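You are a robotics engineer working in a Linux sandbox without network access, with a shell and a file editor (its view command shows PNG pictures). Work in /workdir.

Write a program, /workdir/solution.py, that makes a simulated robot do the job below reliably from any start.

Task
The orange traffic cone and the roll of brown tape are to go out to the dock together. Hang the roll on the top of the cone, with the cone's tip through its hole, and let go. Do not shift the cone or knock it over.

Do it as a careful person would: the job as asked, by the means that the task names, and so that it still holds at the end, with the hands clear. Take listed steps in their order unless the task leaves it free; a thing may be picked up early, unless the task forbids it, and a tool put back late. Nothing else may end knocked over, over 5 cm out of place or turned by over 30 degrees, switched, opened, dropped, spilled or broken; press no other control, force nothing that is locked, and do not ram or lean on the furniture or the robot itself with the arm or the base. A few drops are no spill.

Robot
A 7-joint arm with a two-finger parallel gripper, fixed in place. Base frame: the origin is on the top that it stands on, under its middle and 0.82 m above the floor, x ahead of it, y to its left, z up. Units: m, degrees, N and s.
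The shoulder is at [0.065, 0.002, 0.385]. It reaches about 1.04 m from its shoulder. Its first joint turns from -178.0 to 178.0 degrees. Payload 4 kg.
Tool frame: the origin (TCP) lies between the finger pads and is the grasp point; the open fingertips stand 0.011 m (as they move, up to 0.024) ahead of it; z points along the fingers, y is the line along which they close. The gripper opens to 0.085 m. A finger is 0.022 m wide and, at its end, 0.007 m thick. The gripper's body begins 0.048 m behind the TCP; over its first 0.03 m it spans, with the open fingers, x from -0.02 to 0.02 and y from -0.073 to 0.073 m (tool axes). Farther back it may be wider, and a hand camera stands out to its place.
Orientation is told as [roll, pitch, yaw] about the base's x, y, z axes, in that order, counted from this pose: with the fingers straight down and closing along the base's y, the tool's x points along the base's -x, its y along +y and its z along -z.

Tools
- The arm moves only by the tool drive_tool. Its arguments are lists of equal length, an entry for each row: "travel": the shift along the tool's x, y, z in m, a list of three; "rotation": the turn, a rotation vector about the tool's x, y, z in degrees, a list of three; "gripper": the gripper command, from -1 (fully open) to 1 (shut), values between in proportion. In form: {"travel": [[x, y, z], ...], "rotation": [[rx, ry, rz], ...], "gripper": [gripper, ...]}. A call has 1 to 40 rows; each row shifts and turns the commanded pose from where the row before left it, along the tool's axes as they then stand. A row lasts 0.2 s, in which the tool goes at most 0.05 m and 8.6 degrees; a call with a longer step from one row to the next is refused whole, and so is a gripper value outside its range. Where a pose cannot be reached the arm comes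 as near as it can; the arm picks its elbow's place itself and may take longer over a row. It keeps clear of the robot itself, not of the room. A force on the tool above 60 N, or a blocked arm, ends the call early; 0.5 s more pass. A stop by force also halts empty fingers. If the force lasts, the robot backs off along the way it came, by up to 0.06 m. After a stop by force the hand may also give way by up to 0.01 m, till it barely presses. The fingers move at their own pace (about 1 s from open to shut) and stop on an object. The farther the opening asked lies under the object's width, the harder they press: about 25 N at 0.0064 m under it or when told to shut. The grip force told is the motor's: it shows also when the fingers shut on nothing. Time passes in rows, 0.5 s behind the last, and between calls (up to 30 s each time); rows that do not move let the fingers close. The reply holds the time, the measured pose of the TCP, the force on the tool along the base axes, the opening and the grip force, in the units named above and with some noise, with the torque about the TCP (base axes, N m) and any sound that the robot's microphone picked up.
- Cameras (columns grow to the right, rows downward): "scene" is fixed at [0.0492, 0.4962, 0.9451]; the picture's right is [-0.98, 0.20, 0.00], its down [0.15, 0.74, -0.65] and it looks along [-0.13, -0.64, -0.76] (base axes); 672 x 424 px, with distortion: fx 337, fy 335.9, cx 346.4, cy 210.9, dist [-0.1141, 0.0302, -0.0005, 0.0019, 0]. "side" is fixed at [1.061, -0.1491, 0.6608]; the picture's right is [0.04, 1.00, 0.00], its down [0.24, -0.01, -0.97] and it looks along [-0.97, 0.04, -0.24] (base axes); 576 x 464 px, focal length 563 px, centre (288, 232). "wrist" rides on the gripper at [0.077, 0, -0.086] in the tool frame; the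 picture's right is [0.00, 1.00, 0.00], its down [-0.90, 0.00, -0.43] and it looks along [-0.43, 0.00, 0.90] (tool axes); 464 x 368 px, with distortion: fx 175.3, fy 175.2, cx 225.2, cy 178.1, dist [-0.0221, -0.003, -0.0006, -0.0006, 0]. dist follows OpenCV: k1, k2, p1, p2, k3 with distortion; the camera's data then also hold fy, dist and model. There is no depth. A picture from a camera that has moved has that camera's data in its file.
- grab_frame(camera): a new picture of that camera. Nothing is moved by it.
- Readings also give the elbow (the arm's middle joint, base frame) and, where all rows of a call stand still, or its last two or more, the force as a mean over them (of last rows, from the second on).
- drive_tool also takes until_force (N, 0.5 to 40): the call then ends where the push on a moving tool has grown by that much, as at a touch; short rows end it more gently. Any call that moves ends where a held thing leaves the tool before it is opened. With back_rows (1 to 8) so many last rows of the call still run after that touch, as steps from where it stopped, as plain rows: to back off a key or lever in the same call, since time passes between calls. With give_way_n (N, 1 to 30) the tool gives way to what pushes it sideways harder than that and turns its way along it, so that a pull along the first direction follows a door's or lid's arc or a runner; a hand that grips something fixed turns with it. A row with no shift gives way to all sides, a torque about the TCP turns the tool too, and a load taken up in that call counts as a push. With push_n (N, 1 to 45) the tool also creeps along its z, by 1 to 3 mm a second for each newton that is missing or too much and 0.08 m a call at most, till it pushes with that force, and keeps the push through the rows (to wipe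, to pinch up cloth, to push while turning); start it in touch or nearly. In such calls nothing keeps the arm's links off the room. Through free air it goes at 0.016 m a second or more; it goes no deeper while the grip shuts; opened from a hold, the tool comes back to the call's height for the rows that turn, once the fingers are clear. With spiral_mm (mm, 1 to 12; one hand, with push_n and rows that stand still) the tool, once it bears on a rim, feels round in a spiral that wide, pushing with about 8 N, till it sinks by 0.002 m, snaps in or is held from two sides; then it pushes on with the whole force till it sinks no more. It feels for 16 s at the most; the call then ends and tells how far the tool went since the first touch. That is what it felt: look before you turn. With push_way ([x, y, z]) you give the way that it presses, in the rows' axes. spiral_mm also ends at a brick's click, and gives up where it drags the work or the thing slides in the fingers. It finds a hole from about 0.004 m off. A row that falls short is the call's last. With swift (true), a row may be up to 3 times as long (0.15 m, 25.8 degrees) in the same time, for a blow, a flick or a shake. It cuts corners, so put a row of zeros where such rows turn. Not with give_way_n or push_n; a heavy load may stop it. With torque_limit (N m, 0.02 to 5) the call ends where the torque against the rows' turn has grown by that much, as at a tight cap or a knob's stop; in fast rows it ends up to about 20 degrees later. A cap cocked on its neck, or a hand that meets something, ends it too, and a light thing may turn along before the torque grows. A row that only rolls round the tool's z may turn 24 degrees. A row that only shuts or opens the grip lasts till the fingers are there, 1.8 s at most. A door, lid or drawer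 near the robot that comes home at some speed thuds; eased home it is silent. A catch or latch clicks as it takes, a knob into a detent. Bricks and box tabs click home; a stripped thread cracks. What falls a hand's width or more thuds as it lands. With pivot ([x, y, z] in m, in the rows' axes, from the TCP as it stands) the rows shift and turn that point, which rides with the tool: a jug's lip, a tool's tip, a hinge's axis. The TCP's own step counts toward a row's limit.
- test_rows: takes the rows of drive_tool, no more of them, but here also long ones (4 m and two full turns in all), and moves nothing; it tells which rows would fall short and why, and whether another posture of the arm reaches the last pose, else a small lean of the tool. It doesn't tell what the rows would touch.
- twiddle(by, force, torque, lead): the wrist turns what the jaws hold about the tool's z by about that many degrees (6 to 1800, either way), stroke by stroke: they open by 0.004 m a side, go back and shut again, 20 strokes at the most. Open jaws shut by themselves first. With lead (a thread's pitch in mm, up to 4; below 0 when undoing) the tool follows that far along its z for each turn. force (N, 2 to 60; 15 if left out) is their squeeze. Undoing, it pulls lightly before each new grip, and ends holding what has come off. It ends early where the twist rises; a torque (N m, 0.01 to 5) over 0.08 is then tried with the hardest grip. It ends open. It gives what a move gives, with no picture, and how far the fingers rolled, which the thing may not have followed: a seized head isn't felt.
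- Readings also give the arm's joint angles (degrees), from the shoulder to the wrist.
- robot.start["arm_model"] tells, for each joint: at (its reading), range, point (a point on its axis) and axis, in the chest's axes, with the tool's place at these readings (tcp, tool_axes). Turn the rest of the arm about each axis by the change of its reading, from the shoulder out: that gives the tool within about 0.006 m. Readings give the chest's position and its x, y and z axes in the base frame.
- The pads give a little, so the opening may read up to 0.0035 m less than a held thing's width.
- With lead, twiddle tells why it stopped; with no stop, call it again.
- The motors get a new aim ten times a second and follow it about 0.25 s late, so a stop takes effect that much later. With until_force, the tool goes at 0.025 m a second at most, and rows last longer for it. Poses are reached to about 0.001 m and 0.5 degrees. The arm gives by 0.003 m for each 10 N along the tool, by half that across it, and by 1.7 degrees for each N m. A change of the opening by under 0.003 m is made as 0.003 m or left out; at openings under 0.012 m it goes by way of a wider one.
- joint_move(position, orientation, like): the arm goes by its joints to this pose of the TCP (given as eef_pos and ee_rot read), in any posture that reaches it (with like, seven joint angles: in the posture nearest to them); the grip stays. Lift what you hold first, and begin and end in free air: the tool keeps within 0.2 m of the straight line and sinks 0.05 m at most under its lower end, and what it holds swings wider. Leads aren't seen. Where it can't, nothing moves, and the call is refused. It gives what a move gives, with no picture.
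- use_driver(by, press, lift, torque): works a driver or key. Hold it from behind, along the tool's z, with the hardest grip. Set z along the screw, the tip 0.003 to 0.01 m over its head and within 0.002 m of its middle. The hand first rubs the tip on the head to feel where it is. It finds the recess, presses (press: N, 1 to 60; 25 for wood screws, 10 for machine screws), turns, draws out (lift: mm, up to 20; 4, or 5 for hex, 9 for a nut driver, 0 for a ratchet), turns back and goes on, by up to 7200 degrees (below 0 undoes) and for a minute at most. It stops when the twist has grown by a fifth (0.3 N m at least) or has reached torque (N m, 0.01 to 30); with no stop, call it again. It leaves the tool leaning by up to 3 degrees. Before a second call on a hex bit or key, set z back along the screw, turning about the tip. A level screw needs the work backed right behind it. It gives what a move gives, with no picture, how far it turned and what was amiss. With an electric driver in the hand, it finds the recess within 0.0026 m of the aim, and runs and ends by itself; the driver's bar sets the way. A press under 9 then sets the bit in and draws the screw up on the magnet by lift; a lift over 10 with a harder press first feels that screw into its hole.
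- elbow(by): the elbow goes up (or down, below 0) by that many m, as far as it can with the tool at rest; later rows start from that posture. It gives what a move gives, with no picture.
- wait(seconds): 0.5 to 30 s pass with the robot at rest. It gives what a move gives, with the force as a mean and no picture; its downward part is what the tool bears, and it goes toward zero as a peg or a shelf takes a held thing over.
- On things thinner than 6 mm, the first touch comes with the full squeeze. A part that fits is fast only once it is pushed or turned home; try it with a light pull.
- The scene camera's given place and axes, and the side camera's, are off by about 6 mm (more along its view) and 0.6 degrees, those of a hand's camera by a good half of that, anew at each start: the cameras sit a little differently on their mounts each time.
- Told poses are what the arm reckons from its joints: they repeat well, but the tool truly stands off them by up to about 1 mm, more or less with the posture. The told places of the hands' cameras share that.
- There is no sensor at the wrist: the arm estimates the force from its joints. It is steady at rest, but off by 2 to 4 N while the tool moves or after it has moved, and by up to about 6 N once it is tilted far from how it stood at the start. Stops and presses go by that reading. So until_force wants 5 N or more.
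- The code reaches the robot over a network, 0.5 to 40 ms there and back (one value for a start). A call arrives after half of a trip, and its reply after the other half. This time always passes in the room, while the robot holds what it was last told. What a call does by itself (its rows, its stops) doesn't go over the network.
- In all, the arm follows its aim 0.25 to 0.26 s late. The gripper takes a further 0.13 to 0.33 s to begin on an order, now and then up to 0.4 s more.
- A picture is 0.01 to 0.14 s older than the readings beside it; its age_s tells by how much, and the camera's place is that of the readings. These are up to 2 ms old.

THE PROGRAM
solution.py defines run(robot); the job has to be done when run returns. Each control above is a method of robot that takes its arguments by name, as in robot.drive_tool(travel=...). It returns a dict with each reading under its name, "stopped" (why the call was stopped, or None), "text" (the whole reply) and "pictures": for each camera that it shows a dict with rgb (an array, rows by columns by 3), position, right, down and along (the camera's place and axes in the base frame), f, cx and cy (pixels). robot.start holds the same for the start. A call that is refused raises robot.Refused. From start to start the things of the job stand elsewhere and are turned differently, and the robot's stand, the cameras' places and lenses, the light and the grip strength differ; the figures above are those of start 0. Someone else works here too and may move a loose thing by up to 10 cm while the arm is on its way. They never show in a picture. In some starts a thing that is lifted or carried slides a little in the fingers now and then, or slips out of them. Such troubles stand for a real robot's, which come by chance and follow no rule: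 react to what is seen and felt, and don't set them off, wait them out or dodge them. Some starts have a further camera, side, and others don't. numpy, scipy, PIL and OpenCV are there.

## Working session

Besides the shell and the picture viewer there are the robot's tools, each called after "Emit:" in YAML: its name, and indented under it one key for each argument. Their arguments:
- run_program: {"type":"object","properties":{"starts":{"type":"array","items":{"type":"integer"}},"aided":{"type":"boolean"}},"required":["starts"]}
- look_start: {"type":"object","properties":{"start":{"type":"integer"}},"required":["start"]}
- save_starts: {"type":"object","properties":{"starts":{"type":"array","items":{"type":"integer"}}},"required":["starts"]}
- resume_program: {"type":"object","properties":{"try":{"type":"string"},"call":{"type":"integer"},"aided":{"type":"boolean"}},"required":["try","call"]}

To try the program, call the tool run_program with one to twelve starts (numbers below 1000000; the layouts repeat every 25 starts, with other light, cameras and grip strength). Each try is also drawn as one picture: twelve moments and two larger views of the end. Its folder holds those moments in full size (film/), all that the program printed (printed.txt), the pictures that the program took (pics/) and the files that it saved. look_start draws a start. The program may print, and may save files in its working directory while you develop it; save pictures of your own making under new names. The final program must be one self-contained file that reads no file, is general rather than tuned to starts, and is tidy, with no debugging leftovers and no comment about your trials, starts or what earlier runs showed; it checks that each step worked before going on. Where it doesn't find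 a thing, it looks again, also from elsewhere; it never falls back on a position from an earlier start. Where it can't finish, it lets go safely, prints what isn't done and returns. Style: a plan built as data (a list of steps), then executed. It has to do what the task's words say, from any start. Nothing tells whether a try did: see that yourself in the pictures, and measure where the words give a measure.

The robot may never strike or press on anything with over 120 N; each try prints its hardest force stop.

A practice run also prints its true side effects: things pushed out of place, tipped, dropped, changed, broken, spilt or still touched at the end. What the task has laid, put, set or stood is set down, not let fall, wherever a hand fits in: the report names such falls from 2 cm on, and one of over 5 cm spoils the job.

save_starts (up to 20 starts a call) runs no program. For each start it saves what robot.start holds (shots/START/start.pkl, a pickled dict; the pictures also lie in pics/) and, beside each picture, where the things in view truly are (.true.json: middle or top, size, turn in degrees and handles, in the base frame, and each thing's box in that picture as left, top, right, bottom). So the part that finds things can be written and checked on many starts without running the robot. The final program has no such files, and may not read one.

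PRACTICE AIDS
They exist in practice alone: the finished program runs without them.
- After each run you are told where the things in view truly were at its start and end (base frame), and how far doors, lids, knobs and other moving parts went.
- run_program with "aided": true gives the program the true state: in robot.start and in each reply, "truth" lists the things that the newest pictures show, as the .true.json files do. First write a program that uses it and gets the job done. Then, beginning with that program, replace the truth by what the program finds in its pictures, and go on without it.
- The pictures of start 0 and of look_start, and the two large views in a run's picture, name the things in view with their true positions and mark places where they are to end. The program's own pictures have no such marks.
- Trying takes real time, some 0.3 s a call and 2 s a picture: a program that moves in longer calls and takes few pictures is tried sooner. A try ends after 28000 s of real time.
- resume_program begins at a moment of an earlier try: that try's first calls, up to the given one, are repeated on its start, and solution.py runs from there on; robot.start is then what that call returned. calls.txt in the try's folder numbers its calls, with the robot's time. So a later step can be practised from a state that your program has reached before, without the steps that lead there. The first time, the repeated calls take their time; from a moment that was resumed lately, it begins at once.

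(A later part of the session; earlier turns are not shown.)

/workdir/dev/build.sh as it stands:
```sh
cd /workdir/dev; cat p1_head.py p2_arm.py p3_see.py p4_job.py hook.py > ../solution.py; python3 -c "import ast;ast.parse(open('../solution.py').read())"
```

```bash
cd /workdir && sed -n 830,1290p solution.py
```

```text
        tcp, tool = self.hand.pose
        wrist = Picture(robot.start["pictures"]["wrist"])
        self.camera_place, self.camera_axes = tool.T @ (wrist.position - tcp), wrist.axes @ tool

    # -- looking

    def picture(self, camera="wrist"):
        data = self.robot.grab_frame(camera=camera)["pictures"][camera]
        if camera != "wrist":
            return Picture(data)
        tcp, tool = self.hand.pose
        picture = Picture(data, tool @ self.camera_shift)
        picture.hide_fingers(tcp, tool, self.hand.opening)
        return picture

    def all_pictures(self):
        return [self.picture(camera) for camera in self.robot.start["pictures"]]

    def look_at(self, target, heights, pans=()):
        """Brings the hand camera over a point and returns a picture, and one more for each pan."""
        aim = unit(self.camera_axes[2] - 0.15 * self.camera_axes[1])
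        frame = np.column_stack([self.camera_axes[0], np.cross(aim, self.camera_axes[0]), aim])
        toward_base = unit((self.arm.points[0] - target) * [1, 1, 0])
        offsets = [np.zeros(3)] + [r * heading(angle) for r in (0.12, 0.25, 0.4) for angle in range(0, 360, 45)]
        ways, costs = [], []
        for height, offset in ((height, offset) for height in heights for offset in offsets):
            eye = np.r_[target[:2], height] + offset
            sight = np.linspace(eye, target, 30)[:-3]
            gap = self.room.gap_to_stand(sight).min()
            if self.room.cone is not None:
                gap = min(gap, self.room.gap_to_cone(sight).min())
            along = unit(target - eye)
            for angle in range(0, 360, 45):
                right = unit(np.cross(along, heading(angle)))
                down = np.cross(along, right)
                tool = np.column_stack([right, down, along]) @ frame.T
                tcp = eye - tool @ self.camera_place
                ways.append(([tcp] + [tcp + np.array(pan) @ self.camera_axes[:2] @ tool.T for pan in pans], tool))
                repeats = sum(max(np.sum(tool * seen) - 1, 0) for place, seen in self.viewpoints
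                              if np.linalg.norm(place - tcp) < 0.25)
                costs.append(5 * np.linalg.norm(offset) + 40 * max(0.06 - gap, 0) + 2 * abs(height - heights[0])
                             + 0.5 * max(down @ toward_base, 0) + 0.5 * repeats)
        choice = self.planner.choose(ways, self.hand.joints, costs, tries=4)
        if choice is None:
            return []
        self.travel(choice[1])
        self.viewpoints.append(self.hand.pose)
        pictures = [self.picture()]
        for place in ways[choice[0]][0][1:]:
            self.hand.glide(place, step=0.03)
            pictures.append(self.picture())
        return pictures

    def places_around(self):
        """Points all round the stand, the nearest to the hand first."""
        places = [0.55 * heading(angle) for angle in range(-135, 136, 45)]
        return sorted(places, key=lambda place: np.linalg.norm(place - self.hand.pose[0]))

    def survey(self, target):
        """Maps the goods round a point; returns the roll's rough centre and axis if it lies in view."""
        pictures = self.look_at(target * [1, 1, 0], heights=(0.6, 0.52, 0.68), pans=PANS)
        if not pictures:
            return None
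        relief = Relief(pictures)
        self.room.take_in(relief)
        for axes, least in (([UP], 1.4), (tilted_axes(25), 1.0)):
            matches = [(score, centre, axis) for axis in axes for score, centre
                       in best_places(roll_scores, pictures, relief.centres(half_height(axis)), axis)[:1]]
            score, centre, axis = max(matches, key=lambda match: match[0], default=(0, None, None))
            if score > least:
                return centre, axis
        return None

    def see_lying_roll(self, reach):
        """Updates the roll's pose from a new picture; returns how far off the old one was."""
        picture = self.picture()
        seen = locate_roll(picture, self.roll, self.roll_axis, reach)
        if seen is None:
            self.failed_grasps += [self.grasp] if self.grasp else []
            raise Setback("the roll is not where it was", resume="find the roll")
        centre, axis = seen
        if abs(centre[2] - ROLL_HEIGHT / 2) < 0.014 and angle_between(axis, UP) < 6:
            centre, axis = fit_roll(picture, centre, UP, tilt_doubt=0.5)[0], UP
            rise = (centre[2] - ROLL_HEIGHT / 2) * UP
            self.camera_shift -= self.hand.pose[1].T @ rise
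            centre = centre - rise
        moved = np.linalg.norm(centre - self.roll) + ROLL_OUTER * np.linalg.norm(axis - self.roll_axis)
        self.roll, self.roll_axis = centre, axis
        return moved

    def see_held_roll(self, picture):
        """Measures how the roll sits in the fingers."""
        tcp, tool = self.hand.pose
        centre, axis = self.room.load
        seen = locate_roll(picture, tcp + tool @ centre, tool @ axis, reach=0.018)
        if seen is None:
            self.hand.set_opening(0.0)
            self.check_grip()
            raise Setback("the roll cannot be made out in the fingers", resume="find the roll")
        self.room.load = tool.T @ (seen[0] - tcp), tool.T @ seen[1]
        return seen

    def see_tip(self, picture, roll=None):
        """The cone's place by the outline of its top, and the number of outline points that agree."""
        feet = self.room.cone + lattice(around(0.15, 0.004), around(0.15, 0.004), [0.0]).reshape(-1, 3)
        guesses = [self.room.cone, *(self.room.cone + 0.014 * spokes(UP, 6))]
        guesses.append(feet[np.argmax(cone_scores(picture, feet))])
        fits = [fit_cone(picture, guess, (0.012, 0.006, 0.003, 0.002), roll) for guess in guesses]
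        return max(fits, key=lambda fit: fit[1])

    # -- moving

    def check_grip(self, resume="find the roll"):
        if self.room.load is not None and self.hand.opening < ROLL_WALL / 2:
            self.room.load = None
            self.last_seen = [self.hand.pose[0]]
            raise Setback("the roll slipped out of the fingers", resume=resume)

    def travel(self, goal):
        """Goes to a posture; where a move is refused, tries a wider way in shorter legs."""
        for attempt in range(3):
            self.room.stand_margin = 0.015 * attempt
            try:
                return self.follow(self.hand.legs(goal, fineness=1 + attempt))
            except self.robot.Refused as refusal:
                print(f"a move was refused: {refusal}")
            finally:
                self.room.stand_margin = 0.0
        raise Setback("the arm does not take the way")

    def follow(self, postures):
        for posture in postures:
            before = self.hand.joints
            self.hand.swing(posture)
            self.check_grip()
            if self.hand.reading["stopped"] or self.hand.leant:
                self.room.distrust()
                self.hand.swing(before)
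                raise Setback("the arm met something on its way",
                              resume="find the roll" if self.room.load is None else None)

    def grasp_pose(self, outward, side, slant):
        outward = unit(outward - (outward @ self.roll_axis) * self.roll_axis)
        return wall_grasp(self.roll, self.roll_axis, outward, side, slant)

    def grasp_cost(self, end, outward, side, slant):
        """Prefers the best slant, free room for the outer finger, and grasps unlike those that failed."""
        crowding = max(0.05 - self.room.gap_to_goods(self.roll + [0.095 * outward + 0.04 * end])[0], 0)
        likeness = sum(max(outward @ other, 0) + max(side * other_side * (outward @ other), 0)
                       for other, other_side, _ in self.failed_grasps)
        return (slant / 22) ** 2 + 40 * crowding + 1.5 * likeness + 5 * self.unfit_holds.count((side, slant))

    def way_out(self):
        """The level direction out from under the stand's plate, and how far the roll has to go to be clear of it."""
        beyond = np.r_[(self.roll - PLATE_HIGH)[:2], (PLATE_LOW - self.roll)[:2]]
        missing = max(ROLL_OUTER + 0.012 - beyond.max(), 0) if self.roll[2] < PLATE_HIGH[2] else 0
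        return heading(90 * beyond.argmax()), missing

    def way_up(self):
        """Shifts that lift the roll, by way of the plate's edge if need be."""
        outward, missing = self.way_out()
        return [0.007 * UP, 0.007 * UP + missing * outward, HOVER * UP + missing * outward]

    def drag_way(self, tool, hooked):
        """Places of the TCP that draw the roll out, with the shut fingertips in its hole or else on its wall."""
        outward, _ = self.way_out()
        lowest_corner = tool @ (np.sign(-tool[2].round(2)) * [FINGER_HALF_WIDTH, FINGER_THICKNESS, FINGER_REACH])
        radius, depth = (ROLL_INNER - 0.018, 0.012) if hooked else (ROLL_INNER + 0.006, 0.0)
        on = self.roll + radius * outward + (ROLL_HEIGHT / 2 - depth) * UP - lowest_corner
        out, back = on + DRAG_STROKE * outward, -tool[:, 2]
        return np.array([on + 0.06 * back, on + 0.012 * back, on, out, out + 0.03 * back])

    def drag_roll(self):
        """One stroke out from under the plate."""
        outward, _ = self.way_out()
        drags = [(turn(np.cross(UP, turn(UP, aside) @ outward), tilt) @ turn(UP, spin) @ FINGERS_DOWN, hooked)
                 for tilt in (25, 40, 55) for aside in range(-60, 61, 20) for spin in range(0, 360, 45)
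                 for hooked in (True, False)]
        choice = self.planner.choose([(self.drag_way(*drag), drag[0]) for drag in drags], self.hand.joints,
                                     [3 * (not hooked) for _, hooked in drags], at_bench=True)
        if choice is None:
            raise Setback("no clear way to the roll is known", resume="find the roll")
        tool, hooked = drags[choice[0]]
        self.hand.set_opening(0.0)
        self.travel(choice[1])
        if self.see_lying_roll(reach=0.12) > 0.015:
            raise Setback("the roll lies otherwise than planned for")
        _, over, on, out, off = self.drag_way(tool, hooked)
        if not self.hand.glide(over, tool, step=0.005, until_force=8):
            touched = self.hand.glide(on if hooked else on - 0.006 * UP, step=0.002, until_force=8)
            press = dict(push_n=10, push_way=(-tool[2]).tolist()) if touched else dict(until_force=15)
            self.hand.glide(self.hand.pose[0] + out - on, step=0.002, **press)
        self.hand.glide(self.hand.pose[0] + off - out)
        self.see_lying_roll(reach=0.06)

    def hanging_pose(self, height, toward_hand, back=0.0):
        """Tool pose that holds the roll on the cone's axis at a height, or that far back from it."""
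        centre, axis = self.room.load
        outward = unit(np.cross(np.cross(axis, -centre), axis))
        lean = turn(np.cross(UP, toward_hand), LEAN)
        tool = (lean @ np.column_stack([toward_hand, UP, np.cross(toward_hand, UP)])
                @ np.array([outward, axis, np.cross(outward, axis)]))
        place = self.room.cone + height * UP + OFF_CENTRE * toward_hand - back * unit(tool[:, 0] * [1, 1, 0])
        return place - tool @ centre, tool

    def release_height(self, toward_hand):
        """The roll's height when the inner finger is as far down beside the tip as it fits."""
        tcp, tool = self.hanging_pose(SEAT_HEIGHT, toward_hand)
        fingertip = tcp[2] + FINGER_REACH * tool[2, 2] - FINGER_HALF_WIDTH * abs(tool[2, 0])
        return SEAT_HEIGHT + max(CONE_HEIGHT - FINGER_DIP - fingertip, 0.003)

    def set_roll_down(self):
        """Puts a held roll back where it was lifted."""
        if self.room.load is None:
            return
        joints, tcp, tool = self.lifted_pose
        self.travel(joints)
        self.hand.glide(tcp, tool)
        self.hand.glide(tcp - HOVER * UP, step=0.005, until_force=7)
        self.hand.set_opening(APPROACH_OPENING)
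        self.room.load = None
        self.hand.glide(self.hand.pose[0] + HOVER * self.roll_axis)

    # -- steps

    def find_cone(self):
        self.room.cone = None
        feet, pictures = bench_places(0.0), self.all_pictures()
        guesses = [place for _, place in best_places(cone_scores, pictures, feet)[:1]]
        for target in [None] + guesses + self.places_around():
            if target is not None:
                pictures += self.look_at(target + 0.2 * UP, heights=(0.72, 0.8))
            for score, place in best_places(cone_scores, pictures, feet)[:1]:
                if score > 0.7:
                    self.room.cone = place
                    return
        raise Setback("the cone is nowhere to be seen")

    def measure_cone(self):
        place, agreeing = self.see_tip(self.picture())
        if agreeing < 50:
            for picture in self.look_at(self.room.cone + CONE_HEIGHT * UP, heights=(0.72, 0.8)):
                place, agreeing = self.see_tip(picture)
        if agreeing < 40:
            raise Setback("the cone's tip cannot be made out", resume="find the cone")
        self.room.cone = place

    def find_roll(self):
        self.set_roll_down()
        if self.hand.command > -1:
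            self.hand.set_opening(FULL_OPENING)
        matches = best_places(roll_scores, self.all_pictures(), bench_places(ROLL_HEIGHT / 2))
        likely = [place for score, place in matches if score > 0.8]
        possible = [place for score, place in matches[:2] if 0.4 < score <= 0.8]
        for target in likely + self.last_seen + possible + self.places_around():
            seen = self.survey(target)
            if seen is not None:
                self.roll, self.roll_axis = seen
                self.last_seen = [self.roll]
                return
        raise Setback("the roll is nowhere to be seen")

    def free_roll(self):
        """Draws the roll out, stroke by stroke, if it lies too far under the stand's plate to be gripped."""
        while (missing := self.way_out()[1]) > GRIPPABLE_UNDER_PLATE:
            self.roll, self.roll_axis = np.r_[self.roll[:2], ROLL_HEIGHT / 2], UP
            self.drag_roll()
            if self.way_out()[1] > missing - 0.01:
                raise Setback("the roll did not come along")

    def reach_over_roll(self):
        grasps = [(end, outward, side, slant) for end in (self.roll_axis, -self.roll_axis) if end[2] > -0.2
                  for outward in spokes(end, 24) if outward[2] > -0.4 for side in (1, -1) for slant in SLANTS]
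        ways = []
        for end, *grasp in grasps:
            tcp, tool = wall_grasp(self.roll, end, *grasp)
            ways.append((tcp + np.array([HOVER * end, HOVER / 2 * end, *self.way_up()]), tool))
        choice = self.planner.choose(ways, self.hand.joints, [self.grasp_cost(*grasp) for grasp in grasps],
                                     at_bench=True, at_cone=self.roll[2] > SEAT_HEIGHT - 0.02)
        if choice is None:
            raise Setback("no clear way to the roll is known", resume="find the roll")
        self.roll_axis, *self.grasp = grasps[choice[0]]
        self.hand.set_opening(APPROACH_OPENING)
        self.travel(choice[1])
        if self.see_lying_roll(reach=0.15) > 0.025:
            raise Setback("the roll lies otherwise than planned for", resume="free the roll")

    def straddle_wall(self):
        hover = self.hand.pose
        try:
            for height, reach in ((0.035, 0.12), (0.0, 0.015)):
                tcp, tool = self.grasp_pose(*self.grasp)
                stopped = self.hand.glide(tcp + height * self.roll_axis, tool, step=0.005, until_force=8)
                if self.hand.leant:
                    self.room.distrust()
                    raise Setback("the arm met something on its way down", resume="find the roll")
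                if stopped:
                    self.failed_grasps.append(self.grasp)
                    raise Setback("the hand met something on its way down", resume="reach over the roll")
                if self.see_lying_roll(reach) > 0.012:
                    raise Setback("the roll has moved", resume="free the roll")
        except Setback:
            self.hand.glide(*hover)
            raise
        self.hand.glide(*self.grasp_pose(*self.grasp))

    def grip_wall(self):
        self.hand.set_opening(0.0)
        tcp, tool = self.hand.pose
        if not ROLL_WALL - 0.004 < self.hand.opening < ROLL_WALL + 0.010:
            self.failed_grasps.append(self.grasp)
            self.hand.set_opening(APPROACH_OPENING)
            self.hand.glide(tcp + HOVER * self.roll_axis)
            raise Setback("the fingers did not shut on the wall", resume="find the roll")
        self.room.load = tool.T @ (self.roll - tcp), tool.T @ self.roll_axis
        self.room.lane = self.roll, self.room.cone
        self.failed_grasps = []

    def lift_roll(self):
        start = self.hand.pose[0]
        for shift in self.way_up():
            if np.linalg.norm(start + shift - self.hand.pose[0]) > 0.003:
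                self.hand.glide(start + shift, step=0.012)
        self.check_grip()
        self.lifted_pose = self.hand.joints, *self.hand.pose
        _, axis = self.see_held_roll(self.picture())
        if angle_between(axis, self.roll_axis) > MAX_DROOP:
            raise Setback("the roll has slid in the fingers", resume="find the roll")

    def carry_to_cone(self):
        headings = [heading(angle) for angle in range(0, 360, 10)]
        ways = []
        for toward in headings:
            stations = [(VIEW_HEIGHT, 0), (VIEW_HEIGHT, VIEW_BACK / 2), (VIEW_HEIGHT, VIEW_BACK),
                        (ABOVE_HEIGHT, 0), (self.release_height(toward), 0)]
            poses = [self.hanging_pose(height, toward, back) for height, back in stations]
            ways.append(([tcp for tcp, _ in poses], poses[0][1]))
        choice = self.planner.choose(ways, self.hand.joints, tries=40, at_cone=True)
        if choice is None:
            self.unfit_holds.append(tuple(self.grasp[1:]))
            raise Setback("the cone's tip is out of reach with this grasp", resume="find the roll")
        self.toward_hand = headings[choice[0]]
        self.travel(choice[1])

    def sight_cone(self):
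        """Looks for the tip through the hole and, if it is not there, past the roll."""
        for back in (0, VIEW_BACK):
            if back:
                self.hand.glide(*self.hanging_pose(VIEW_HEIGHT, self.toward_hand, back))
            picture = self.picture()
            place, agreeing = self.see_tip(picture, self.see_held_roll(picture))
            if agreeing >= 35:
                break
        else:
            self.find_cone()
            raise Setback("the cone's tip was not where expected", resume="carry the roll to the cone")
        moved, self.room.cone = np.linalg.norm(place - self.room.cone), place
        if moved > 0.04:
            raise Setback("the cone stands elsewhere than planned for", resume="carry the roll to the cone")

    def thread_tip(self):
        """Lowers the roll in stages, lining the hole up with the tip after each."""
        self.hand.glide(*self.hanging_pose(VIEW_HEIGHT - 0.01, self.toward_hand))
        self.check_grip(resume="draw the hand back")
        try:
            for height in (ABOVE_HEIGHT, ENTERED_HEIGHT):
                self.lower_to(height)
                picture = self.picture()
                roll = self.see_held_roll(picture)
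                place, agreeing = fit_cone(picture, self.room.cone, (0.005, 0.003, 0.002), roll)
                if agreeing < 15:
                    raise Setback("the tip does not show in the hole", resume="carry the roll to the cone")
                self.room.cone = place
                self.hand.glide(*self.hanging_pose(height, self.toward_hand))
                self.check_grip()
            self.lower_to(self.release_height(self.toward_hand))
        except Setback as setback:
            if self.room.load is None:
                raise Setback(setback, resume="draw the hand back")
            self.hand.glide(self.hand.pose[0] + (VIEW_HEIGHT - ENTERED_HEIGHT) * UP, step=0.008)
            self.unfit_holds.append(tuple(self.grasp[1:]))
            if len(self.unfit_holds) % 3 == 0:
                raise Setback(f"{setback}; trying another hold", resume="find the roll")
            raise

    def lower_to(self, height):
        tcp, tool = self.hanging_pose(height, self.toward_hand)
        self.hand.glide(tcp, tool, step=0.004, until_force=7)
        self.check_grip()
        if self.hand.pose[0][2] - tcp[2] > 0.005:
            raise Setback("the roll caught on the tip", resume="carry the roll to the cone")

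    def let_go(self):
        self.hand.set_opening(self.hand.opening + 0.004)
        self.room.load = None

    def draw_back(self):
        leaning = turn(np.cross(UP, self.toward_hand), LEAN) @ UP
        self.hand.glide(self.hand.pose[0] + 0.025 * leaning + 0.001 * self.toward_hand, step=0.005)
        self.hand.glide(self.hand.pose[0] + 0.07 * UP)

    def check_result(self):
        seat = self.room.cone + SEAT_HEIGHT * UP
        seen = locate_roll(self.picture(), seat + 0.005 * UP, UP, reach=0.03)
        if seen is None:
            raise Setback("the roll is not on the cone", resume="find the roll")
        if np.linalg.norm(seen[0] - seat) > 0.014:
            self.roll, self.roll_axis = seen
            raise Setback("the roll is stuck on the tip", resume="reach over the roll")

    def clear_hand(self):
        tcp, tool = self.hand.pose
        self.hand.glide(tcp - 0.06 * tool[:, 2])


Step = namedtuple("Step", "name action tries")

PLAN = [
    Step("find the cone", Job.find_cone, 2),
    Step("measure the cone's place", Job.measure_cone, 5),
    Step("find the roll", Job.find_roll, 3),
    Step("free the roll", Job.free_roll, 8),
    Step("reach over the roll", Job.reach_over_roll, 15),
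    Step("straddle its wall", Job.straddle_wall, 8),
    Step("grip the wall", Job.grip_wall, 4),
    Step("lift the roll", Job.lift_roll, 12),
    Step("carry the roll to the cone", Job.carry_to_cone, 8),
    Step("sight the cone's tip", Job.sight_cone, 6),
    Step("thread the tip through the hole", Job.thread_tip, 8),
    Step("let go", Job.let_go, 1),
    Step("draw the hand back", Job.draw_back, 1),
    Step("check the result", Job.check_result, 6),
    Step("clear the hand", Job.clear_hand, 1),
]


def run(robot):
    job = Job(robot)
    names = [step.name for step in PLAN]
    index, failures = 0, Counter()
    while index < len(PLAN):
        step = PLAN[index]
        try:
            step.action(job)
            index += 1
        except (Setback, robot.Refused) as setback:
            print(f"{step.name}: {setback}")
            failures[step.name] += 1
            if failures[step.name] >= step.tries:
                return give_up(job, step)
            index = names.index(getattr(setback, "resume", None) or step.name)
    print("Done: the roll hangs on the cone.")


def give_up(job, step):
    try:
        job.set_roll_down()
    except (Setback, job.robot.Refused) as setback:
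        print(f"set the roll down: {setback}")
    print(f"Not done: could not {step.name}, so the roll may not hang on the cone.")
```

Emit:
run_program:
  starts: [112,113,114,115,116,117,118,119,120,121,122,123]

```text
start 112: the program ran to its end; ended at 111 s after 78 calls; force stops 0; side effects: none; picture: runs/033_start112/film.png
truly, at the start (base frame, m): tape roll middle [0.87, 0.104, 0.024], turned -133.0 degrees; traffic cone middle [0.535, 0.126, 0.23], turned -170.0 degrees
truly, at the end (base frame, m): tape roll middle [0.532, 0.126, 0.43], turned -94.0 degrees; traffic cone middle [0.535, 0.126, 0.23], turned -170.0 degrees
lift the roll: the roll slipped out of the fingers
Done: the roll hangs on the cone.

start 113: the program ran to its end; ended at 77 s after 55 calls; force stops 0; side effects: none; picture: runs/033_start113/film.png
truly, at the start (base frame, m): tape roll middle [0.054, -0.286, 0.024], turned 69.0 degrees; traffic cone middle [0.417, 0.311, 0.23], turned 110.0 degrees
truly, at the end (base frame, m): tape roll middle [0.419, 0.31, 0.43], turned 19.0 degrees; traffic cone middle [0.417, 0.311, 0.23], turned 110.0 degrees
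Done: the roll hangs on the cone.

start 114: the program ran to its end; ended at 167 s after 115 calls; force stops 0; side effects: none; picture: runs/033_start114/film.png
truly, at the start (base frame, m): tape roll middle [0.784, 0.219, 0.024], turned -169.0 degrees; traffic cone middle [0.349, 0.033, 0.23], turned -54.0 degrees
truly, at the end (base frame, m): tape roll middle [0.347, 0.035, 0.43], turned -144.0 degrees; traffic cone middle [0.349, 0.033, 0.23], turned -54.0 degrees
reach over the roll: no clear way to the roll is known
straddle its wall: the roll has moved
lift the roll: the roll slipped out of the fingers
carry the roll to the cone: the roll slipped out of the fingers
Done: the roll hangs on the cone.

start 115: the program ran to its end; ended at 147 s after 100 calls; force stops 0; side effects: table tape tipped; picture: runs/033_start115/film.png
truly, at the start (base frame, m): tape roll middle [0.894, 0.09, 0.024], turned 25.0 degrees; traffic cone middle [0.503, 0.128, 0.23], turned -98.0 degrees
truly, at the end (base frame, m): tape roll middle [0.504, 0.126, 0.429], turned -66.0 degrees; traffic cone middle [0.503, 0.128, 0.23], turned -98.0 degrees
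carry the roll to the cone: the roll slipped out of the fingers
carry the roll to the cone: the roll slipped out of the fingers
Done: the roll hangs on the cone.

start 116: the program ran to its end; ended at 62 s after 47 calls; force stops 0; side effects: none; picture: runs/033_start116/film.png
truly, at the start (base frame, m): tape roll middle [0.619, 0.176, 0.024], turned 91.0 degrees; traffic cone middle [0.277, 0.17, 0.23], turned 93.0 degrees
truly, at the end (base frame, m): tape roll middle [0.279, 0.167, 0.431], turned 118.0 degrees; traffic cone middle [0.277, 0.17, 0.23], turned 93.0 degrees
Done: the roll hangs on the cone.

start 117: the program ran to its end; ended at 62 s after 48 calls; force stops 0; side effects: none; picture: runs/033_start117/film.png
truly, at the start (base frame, m): tape roll middle [0.845, 0.083, 0.024], turned 34.0 degrees; traffic cone middle [0.388, 0.018, 0.23], turned -20.0 degrees
truly, at the end (base frame, m): tape roll middle [0.389, 0.016, 0.43], turned 75.0 degrees; traffic cone middle [0.388, 0.018, 0.23], turned -20.0 degrees
Done: the roll hangs on the cone.

start 118: the program ran to its end; ended at 100 s after 72 calls; force stops 0; side effects: none; picture: runs/033_start118/film.png
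truly, at the start (base frame, m): tape roll middle [0.753, 0.252, 0.024], turned 116.0 degrees; traffic cone middle [0.431, 0.052, 0.23], turned -149.0 degrees
truly, at the end (base frame, m): tape roll middle [0.43, 0.05, 0.43], turned 123.0 degrees; traffic cone middle [0.431, 0.052, 0.23], turned -149.0 degrees
carry the roll to the cone: the roll slipped out of the fingers
Done: the roll hangs on the cone.

start 119: the program ran to its end; ended at 529 s after 183 calls; force stops 0; side effects: table tape tipped; picture: runs/033_start119/film.png
truly, at the start (base frame, m): tape roll middle [0.658, 0.049, 0.024], turned 147.0 degrees; traffic cone middle [0.321, 0.105, 0.23], turned 13.0 degrees
truly, at the end (base frame, m): tape roll middle [0.676, 0.06, 0.056], turned 83.0 degrees; traffic cone middle [0.321, 0.105, 0.23], turned 13.0 degrees
carry the roll to the cone: the roll slipped out of the fingers
reach over the roll: no clear way to the roll is known
reach over the roll: no clear way to the roll is known
reach over the roll: no clear way to the roll is known
reach over the roll: no clear way to the roll is known
reach over the roll: no clear way to the roll is known
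reach over the roll: no clear way to the roll is known
reach over the roll: no clear way to the roll is known
reach over the roll: no clear way to the roll is known
reach over the roll: no clear way to the roll is known
reach over the roll: no clear way to the roll is known
reach over the roll: no clear way to the roll is known
reach over the roll: no clear way to the roll is known
reach over the roll: no clear way to the roll is known
reach over the roll: no clear way to the roll is known
reach over the roll: no clear way to the roll is known
Not done: could not reach over the roll, so the roll may not hang on the cone.

start 120: the program ran to its end; ended at 220 s after 141 calls; force stops 0; side effects: none; picture: runs/033_start120/film.png
truly, at the start (base frame, m): tape roll middle [0.71, 0.174, 0.024], turned -126.0 degrees; traffic cone middle [0.299, 0.098, 0.23], turned 13.0 degrees
truly, at the end (base frame, m): tape roll middle [0.299, 0.096, 0.429], turned -128.0 degrees; traffic cone middle [0.299, 0.098, 0.23], turned 13.0 degrees
lift the roll: the roll slipped out of the fingers
straddle its wall: the roll has moved
lift the roll: the roll slipped out of the fingers
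lift the roll: the roll slipped out of the fingers
Done: the roll hangs on the cone.

start 121: the program ran to its end; ended at 70 s after 52 calls; force stops 0; side effects: none; picture: runs/033_start121/film.png
truly, at the start (base frame, m): tape roll middle [0.686, 0.205, 0.024], turned -11.0 degrees; traffic cone middle [0.408, 0.058, 0.23], turned -12.0 degrees
truly, at the end (base frame, m): tape roll middle [0.406, 0.059, 0.43], turned 24.0 degrees; traffic cone middle [0.408, 0.058, 0.23], turned -12.0 degrees
Done: the roll hangs on the cone.

start 122: the program ran to its end; ended at 64 s after 49 calls; force stops 0; side effects: none; picture: runs/033_start122/film.png
truly, at the start (base frame, m): tape roll middle [0.636, 0.06, 0.024], turned 82.0 degrees; traffic cone middle [0.338, 0.04, 0.23], turned -46.0 degrees
truly, at the end (base frame, m): tape roll middle [0.336, 0.041, 0.43], turned 179.0 degrees; traffic cone middle [0.338, 0.04, 0.23], turned -46.0 degrees
Done: the roll hangs on the cone.

start 123: the program ran to its end; ended at 66 s after 50 calls; force stops 0; side effects: none; picture: runs/033_start123/film.png
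truly, at the start (base frame, m): tape roll middle [0.782, 0.216, 0.024], turned -130.0 degrees; traffic cone middle [0.333, 0.019, 0.23], turned 113.0 degrees
truly, at the end (base frame, m): tape roll middle [0.333, 0.017, 0.429], turned -118.0 degrees; traffic cone middle [0.333, 0.019, 0.23], turned 113.0 degrees
Done: the roll hangs on the cone.
```

View /workdir/runs/033_start119/film.png

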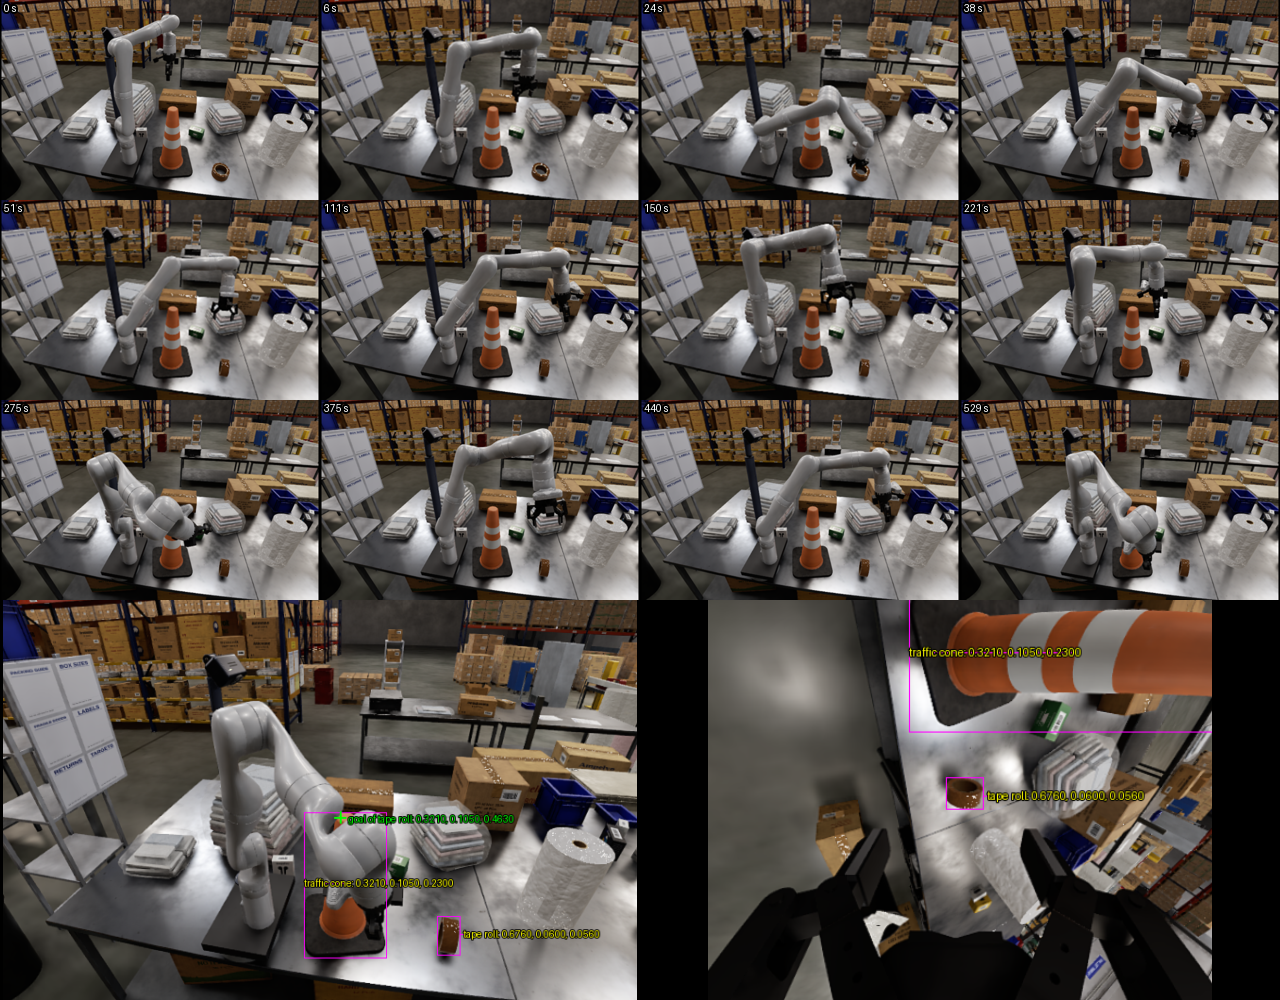

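View /workdir/runs/033_start115/film.png

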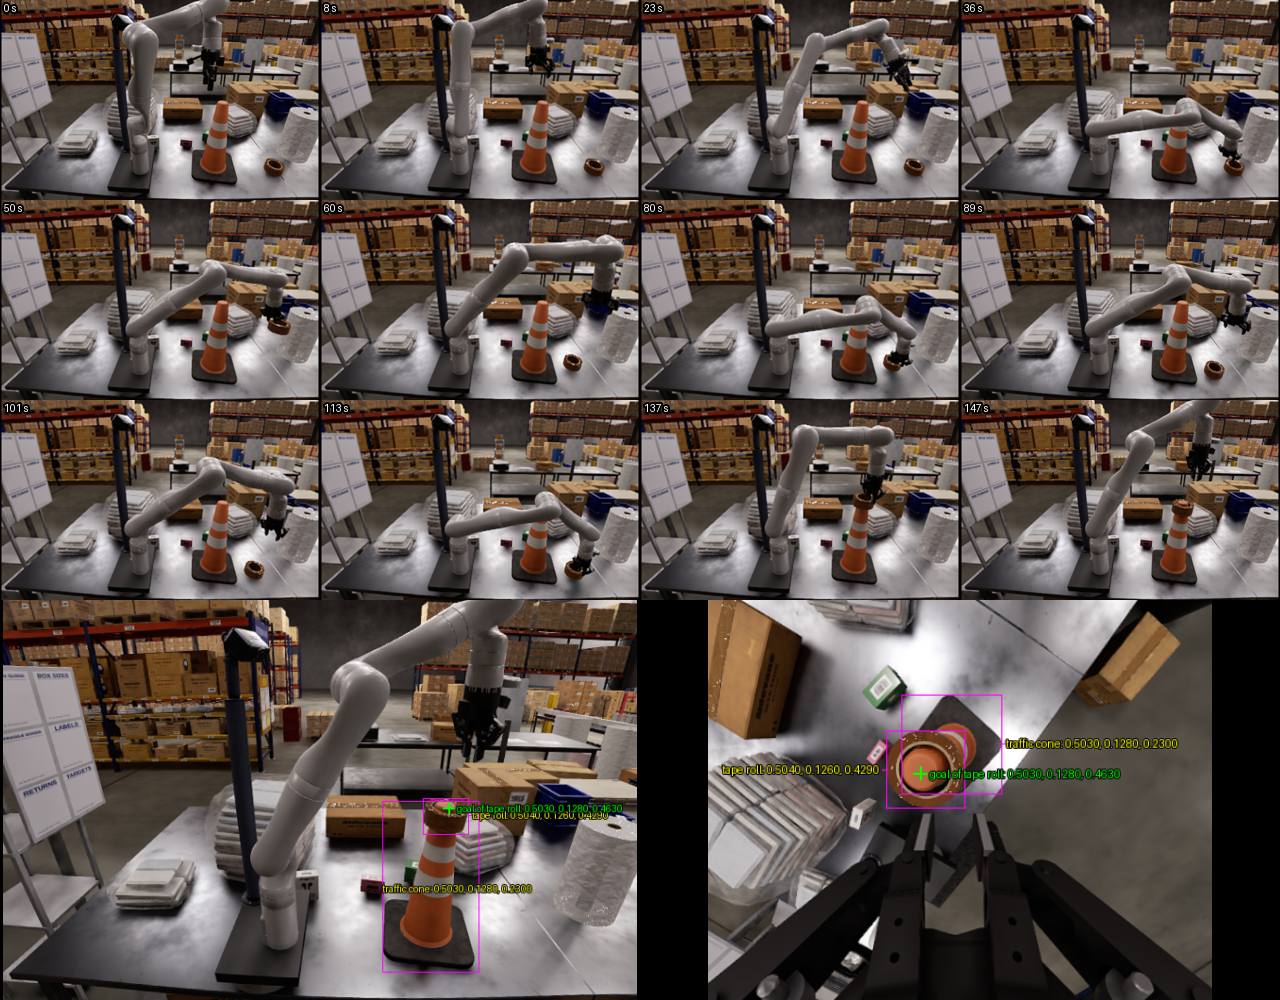

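```bash
cd /workdir/runs/033_start119; ls; ls pics | head -80; cut -c1-170 calls.txt | head -70
```

```text
calls.txt
film
film.png
pics
printed.txt
solution.py
000_scene.json
000_scene.png
000_side.json
000_side.png
000_wrist.json
000_wrist.png
001_scene.json
001_scene.png
002_wrist.json
002_wrist.png
003_side.json
003_side.png
004_wrist.json
004_wrist.png
005_scene.json
005_scene.png
006_wrist.json
006_wrist.png
007_side.json
007_side.png
012_wrist.json
012_wrist.png
014_wrist.json
014_wrist.png
016_wrist.json
016_wrist.png
021_wrist.json
021_wrist.png
024_wrist.json
024_wrist.png
026_wrist.json
026_wrist.png
032_wrist.json
032_wrist.png
036_scene.json
036_scene.png
037_wrist.json
037_wrist.png
038_side.json
038_side.png
044_wrist.json
044_wrist.png
046_wrist.json
046_wrist.png
048_wrist.json
048_wrist.png
049_scene.json
049_scene.png
050_wrist.json
050_wrist.png
051_side.json
051_side.png
055_wrist.json
055_wrist.png
057_wrist.json
057_wrist.png
059_wrist.json
059_wrist.png
060_scene.json
060_scene.png
061_wrist.json
061_wrist.png
062_side.json
062_side.png
064_wrist.json
064_wrist.png
066_wrist.json
066_wrist.png
068_wrist.json
068_wrist.png
069_scene.json
069_scene.png
070_wrist.json
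070_wrist.png
071_side.json
071_side.png
074_wrist.json
074_wrist.png
077_wrist.json
077_wrist.png
1 0.1 s grab_frame
2 0.2 s grab_frame
3 0.2 s grab_frame
4 0.5 s grab_frame
5 0.8 s grab_frame
6 0.9 s grab_frame
7 0.9 s grab_frame
8 4.7 s joint_move
9 6.1 s joint_move
10 8.4 s joint_move
11 8.4 s grab_frame
12 9.6 s drive_tool
13 9.6 s grab_frame
14 11.0 s drive_tool
15 11.0 s grab_frame
16 14.9 s drive_tool
17 17.3 s joint_move
18 19.4 s joint_move
19 19.4 s grab_frame
20 23.7 s drive_tool
21 23.7 s grab_frame
22 26.4 s drive_tool
23 26.4 s grab_frame
24 27.5 s drive_tool
25 29.4 s drive_tool
26 30.1 s drive_tool
27 32.3 s drive_tool
28 32.3 s grab_frame
29 35.6 s joint_move
30 38.0 s drive_tool
31 38.0 s grab_frame
32 38.1 s grab_frame
33 38.1 s grab_frame
34 43.1 s joint_move
35 46.8 s joint_move
36 50.5 s joint_move
37 50.6 s grab_frame
38 51.7 s drive_tool
39 51.8 s grab_frame
40 53.3 s drive_tool
41 53.3 s grab_frame
42 76.0 s grab_frame
43 76.1 s grab_frame
44 76.1 s grab_frame
45 80.4 s joint_move
46 83.4 s joint_move
47 83.4 s grab_frame
48 84.6 s drive_tool
49 84.6 s grab_frame
50 86.0 s drive_tool
51 86.0 s grab_frame
52 111.5 s grab_frame
53 111.5 s grab_frame
54 111.6 s grab_frame
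55 114.4 s joint_move
56 114.5 s grab_frame
57 115.6 s drive_tool
58 115.7 s grab_frame
59 117.0 s drive_tool
60 117.0 s grab_frame
61 142.4 s grab_frame
62 142.5 s grab_frame
63 142.5 s grab_frame
64 146.6 s joint_move
65 149.3 s joint_move
66 149.3 s grab_frame
67 150.4 s drive_tool
68 150.5 s grab_frame
69 151.8 s drive_tool
70 151.9 s grab_frame
```

```bash
cd /workdir/runs; grep -rl "tipped" --include=*.txt . | head; cat 033_start115/printed.txt; ls 033_start115/pics | grep wrist.png | tr '\n' ' '; cat ../dev/sheet.py; cat ../dev/hook_drop.py; cat ../dev/build_drop.sh
```

```text
carry the roll to the cone: the roll slipped out of the fingers
carry the roll to the cone: the roll slipped out of the fingers
Done: the roll hangs on the cone.
000_wrist.png 002_wrist.png 004_wrist.png 008_wrist.png 010_wrist.png 015_wrist.png 017_wrist.png 019_wrist.png 026_wrist.png 029_wrist.png 031_wrist.png 037_wrist.png 043_wrist.png 046_wrist.png 049_wrist.png 051_wrist.png 056_wrist.png 059_wrist.png 061_wrist.png 067_wrist.png 072_wrist.png 075_wrist.png 077_wrist.png 080_wrist.png 085_wrist.png 088_wrist.png 090_wrist.png 096_wrist.png 102_wrist.png 105_wrist.png 108_wrist.png 112_wrist.png 119_wrist.png import sys,cv2,numpy as np
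out,cols,scale=sys.argv[1],int(sys.argv[2]),float(sys.argv[3])
ims=[]
for f in sys.argv[4:]:
    im=cv2.imread(f);h=int(368*scale);w=int(464*scale);s=min(h/im.shape[0],w/im.shape[1])
    im=cv2.resize(im,None,fx=s,fy=s,interpolation=cv2.INTER_CUBIC if s>1 else cv2.INTER_AREA);T=np.zeros((h,w,3),np.uint8);T[:im.shape[0],:im.shape[1]]=im[:h,:w]
    cv2.putText(T,'/'.join(f.split('/')[-3::2])[:-4],(4,14),0,.45,(0,255,255));ims.append(T)
while len(ims)%cols: ims.append(ims[0]*0)
cv2.imwrite(out,np.vstack([np.hstack(ims[i:i+cols]) for i in range(0,len(ims),cols)]))

# ---- deliberate drops (practice only)
def _drop(job):
    if getattr(job, '_dropped', False): return
    job._dropped = True
    seed = int(abs(sum(job.robot.start['pictures']['scene']['position'])) * 1e6) + _SALT
    rng = np.random.default_rng(seed); mode = _MODES[rng.integers(len(_MODES))]
    centre, axis = job.room.load; tcp, tool = job.hand.pose
    cone, roll = job.room.cone, job.roll
    to_roll = unit((roll - cone) * [1, 1, 0])
    ways = []
    if mode == 'foot': place = cone + turn(UP, rng.uniform(-25, 25)) @ to_roll * rng.uniform(0.16, 0.19) + 0.13 * UP
    if mode == 'edge': place = roll * [1, 1, 0] + 0.075 * UP
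    if mode == 'tip': place = cone + to_roll * rng.uniform(0.012, 0.04) + 0.52 * UP
    if mode == 'high': place = cone + (roll - cone) * rng.uniform(0.4, 0.9) * [1, 1, 0] + rng.uniform(0.4, 0.55) * UP
    for a in range(0, 360, 15):
        for sgn in (1, -1):
            t = turn(UP, a) @ tool
            if mode == 'edge': t = t @ turn([0, 1, 0], sgn * 88)
            if mode == 'high': t = t @ turn([0, 1, 0], sgn * rng.uniform(0, 30))
            ways.append(([place - t @ centre], t))
    ch = job.planner.choose(ways, job.hand.joints, at_cone=mode == 'tip', at_bench=mode in ('foot', 'edge'))
    print('   DROP', mode, place, 'no way' if ch is None else '')
    if ch is None: return
    job.travel(ch[1])
    job.hand.set_opening(0.06); job.robot.wait(seconds=1.0)
    if mode in ('edge', 'foot', 'tip'):
        tcp, tool = job.hand.pose
        job.hand.glide(tcp + 0.05 * (tool @ axis)); job.hand.glide(job.hand.pose[0] + 0.05 * UP)
    job.hand.set_opening(0.0); job.check_grip()
_i = [s.name for s in PLAN].index('carry the roll to the cone'); _f = PLAN[_i].action
PLAN[_i] = PLAN[_i]._replace(action=lambda job: (_drop(job), _f(job)))
cd /workdir/dev; sh build.sh; echo "_MODES = '$1'.split(','); _SALT = ${2:-0}" >> ../solution.py; cat hook_drop.py >> ../solution.py
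```

```bash
cd /workdir/runs/033_start115/pics; python3 /workdir/dev/sheet.py /tmp/s115.png 3 1.3 029_wrist.png 031_wrist.png 037_wrist.png 061_wrist.png 067_wrist.png 090_wrist.png 096_wrist.png 102_wrist.png 112_wrist.png
```

```text
(no output)
```

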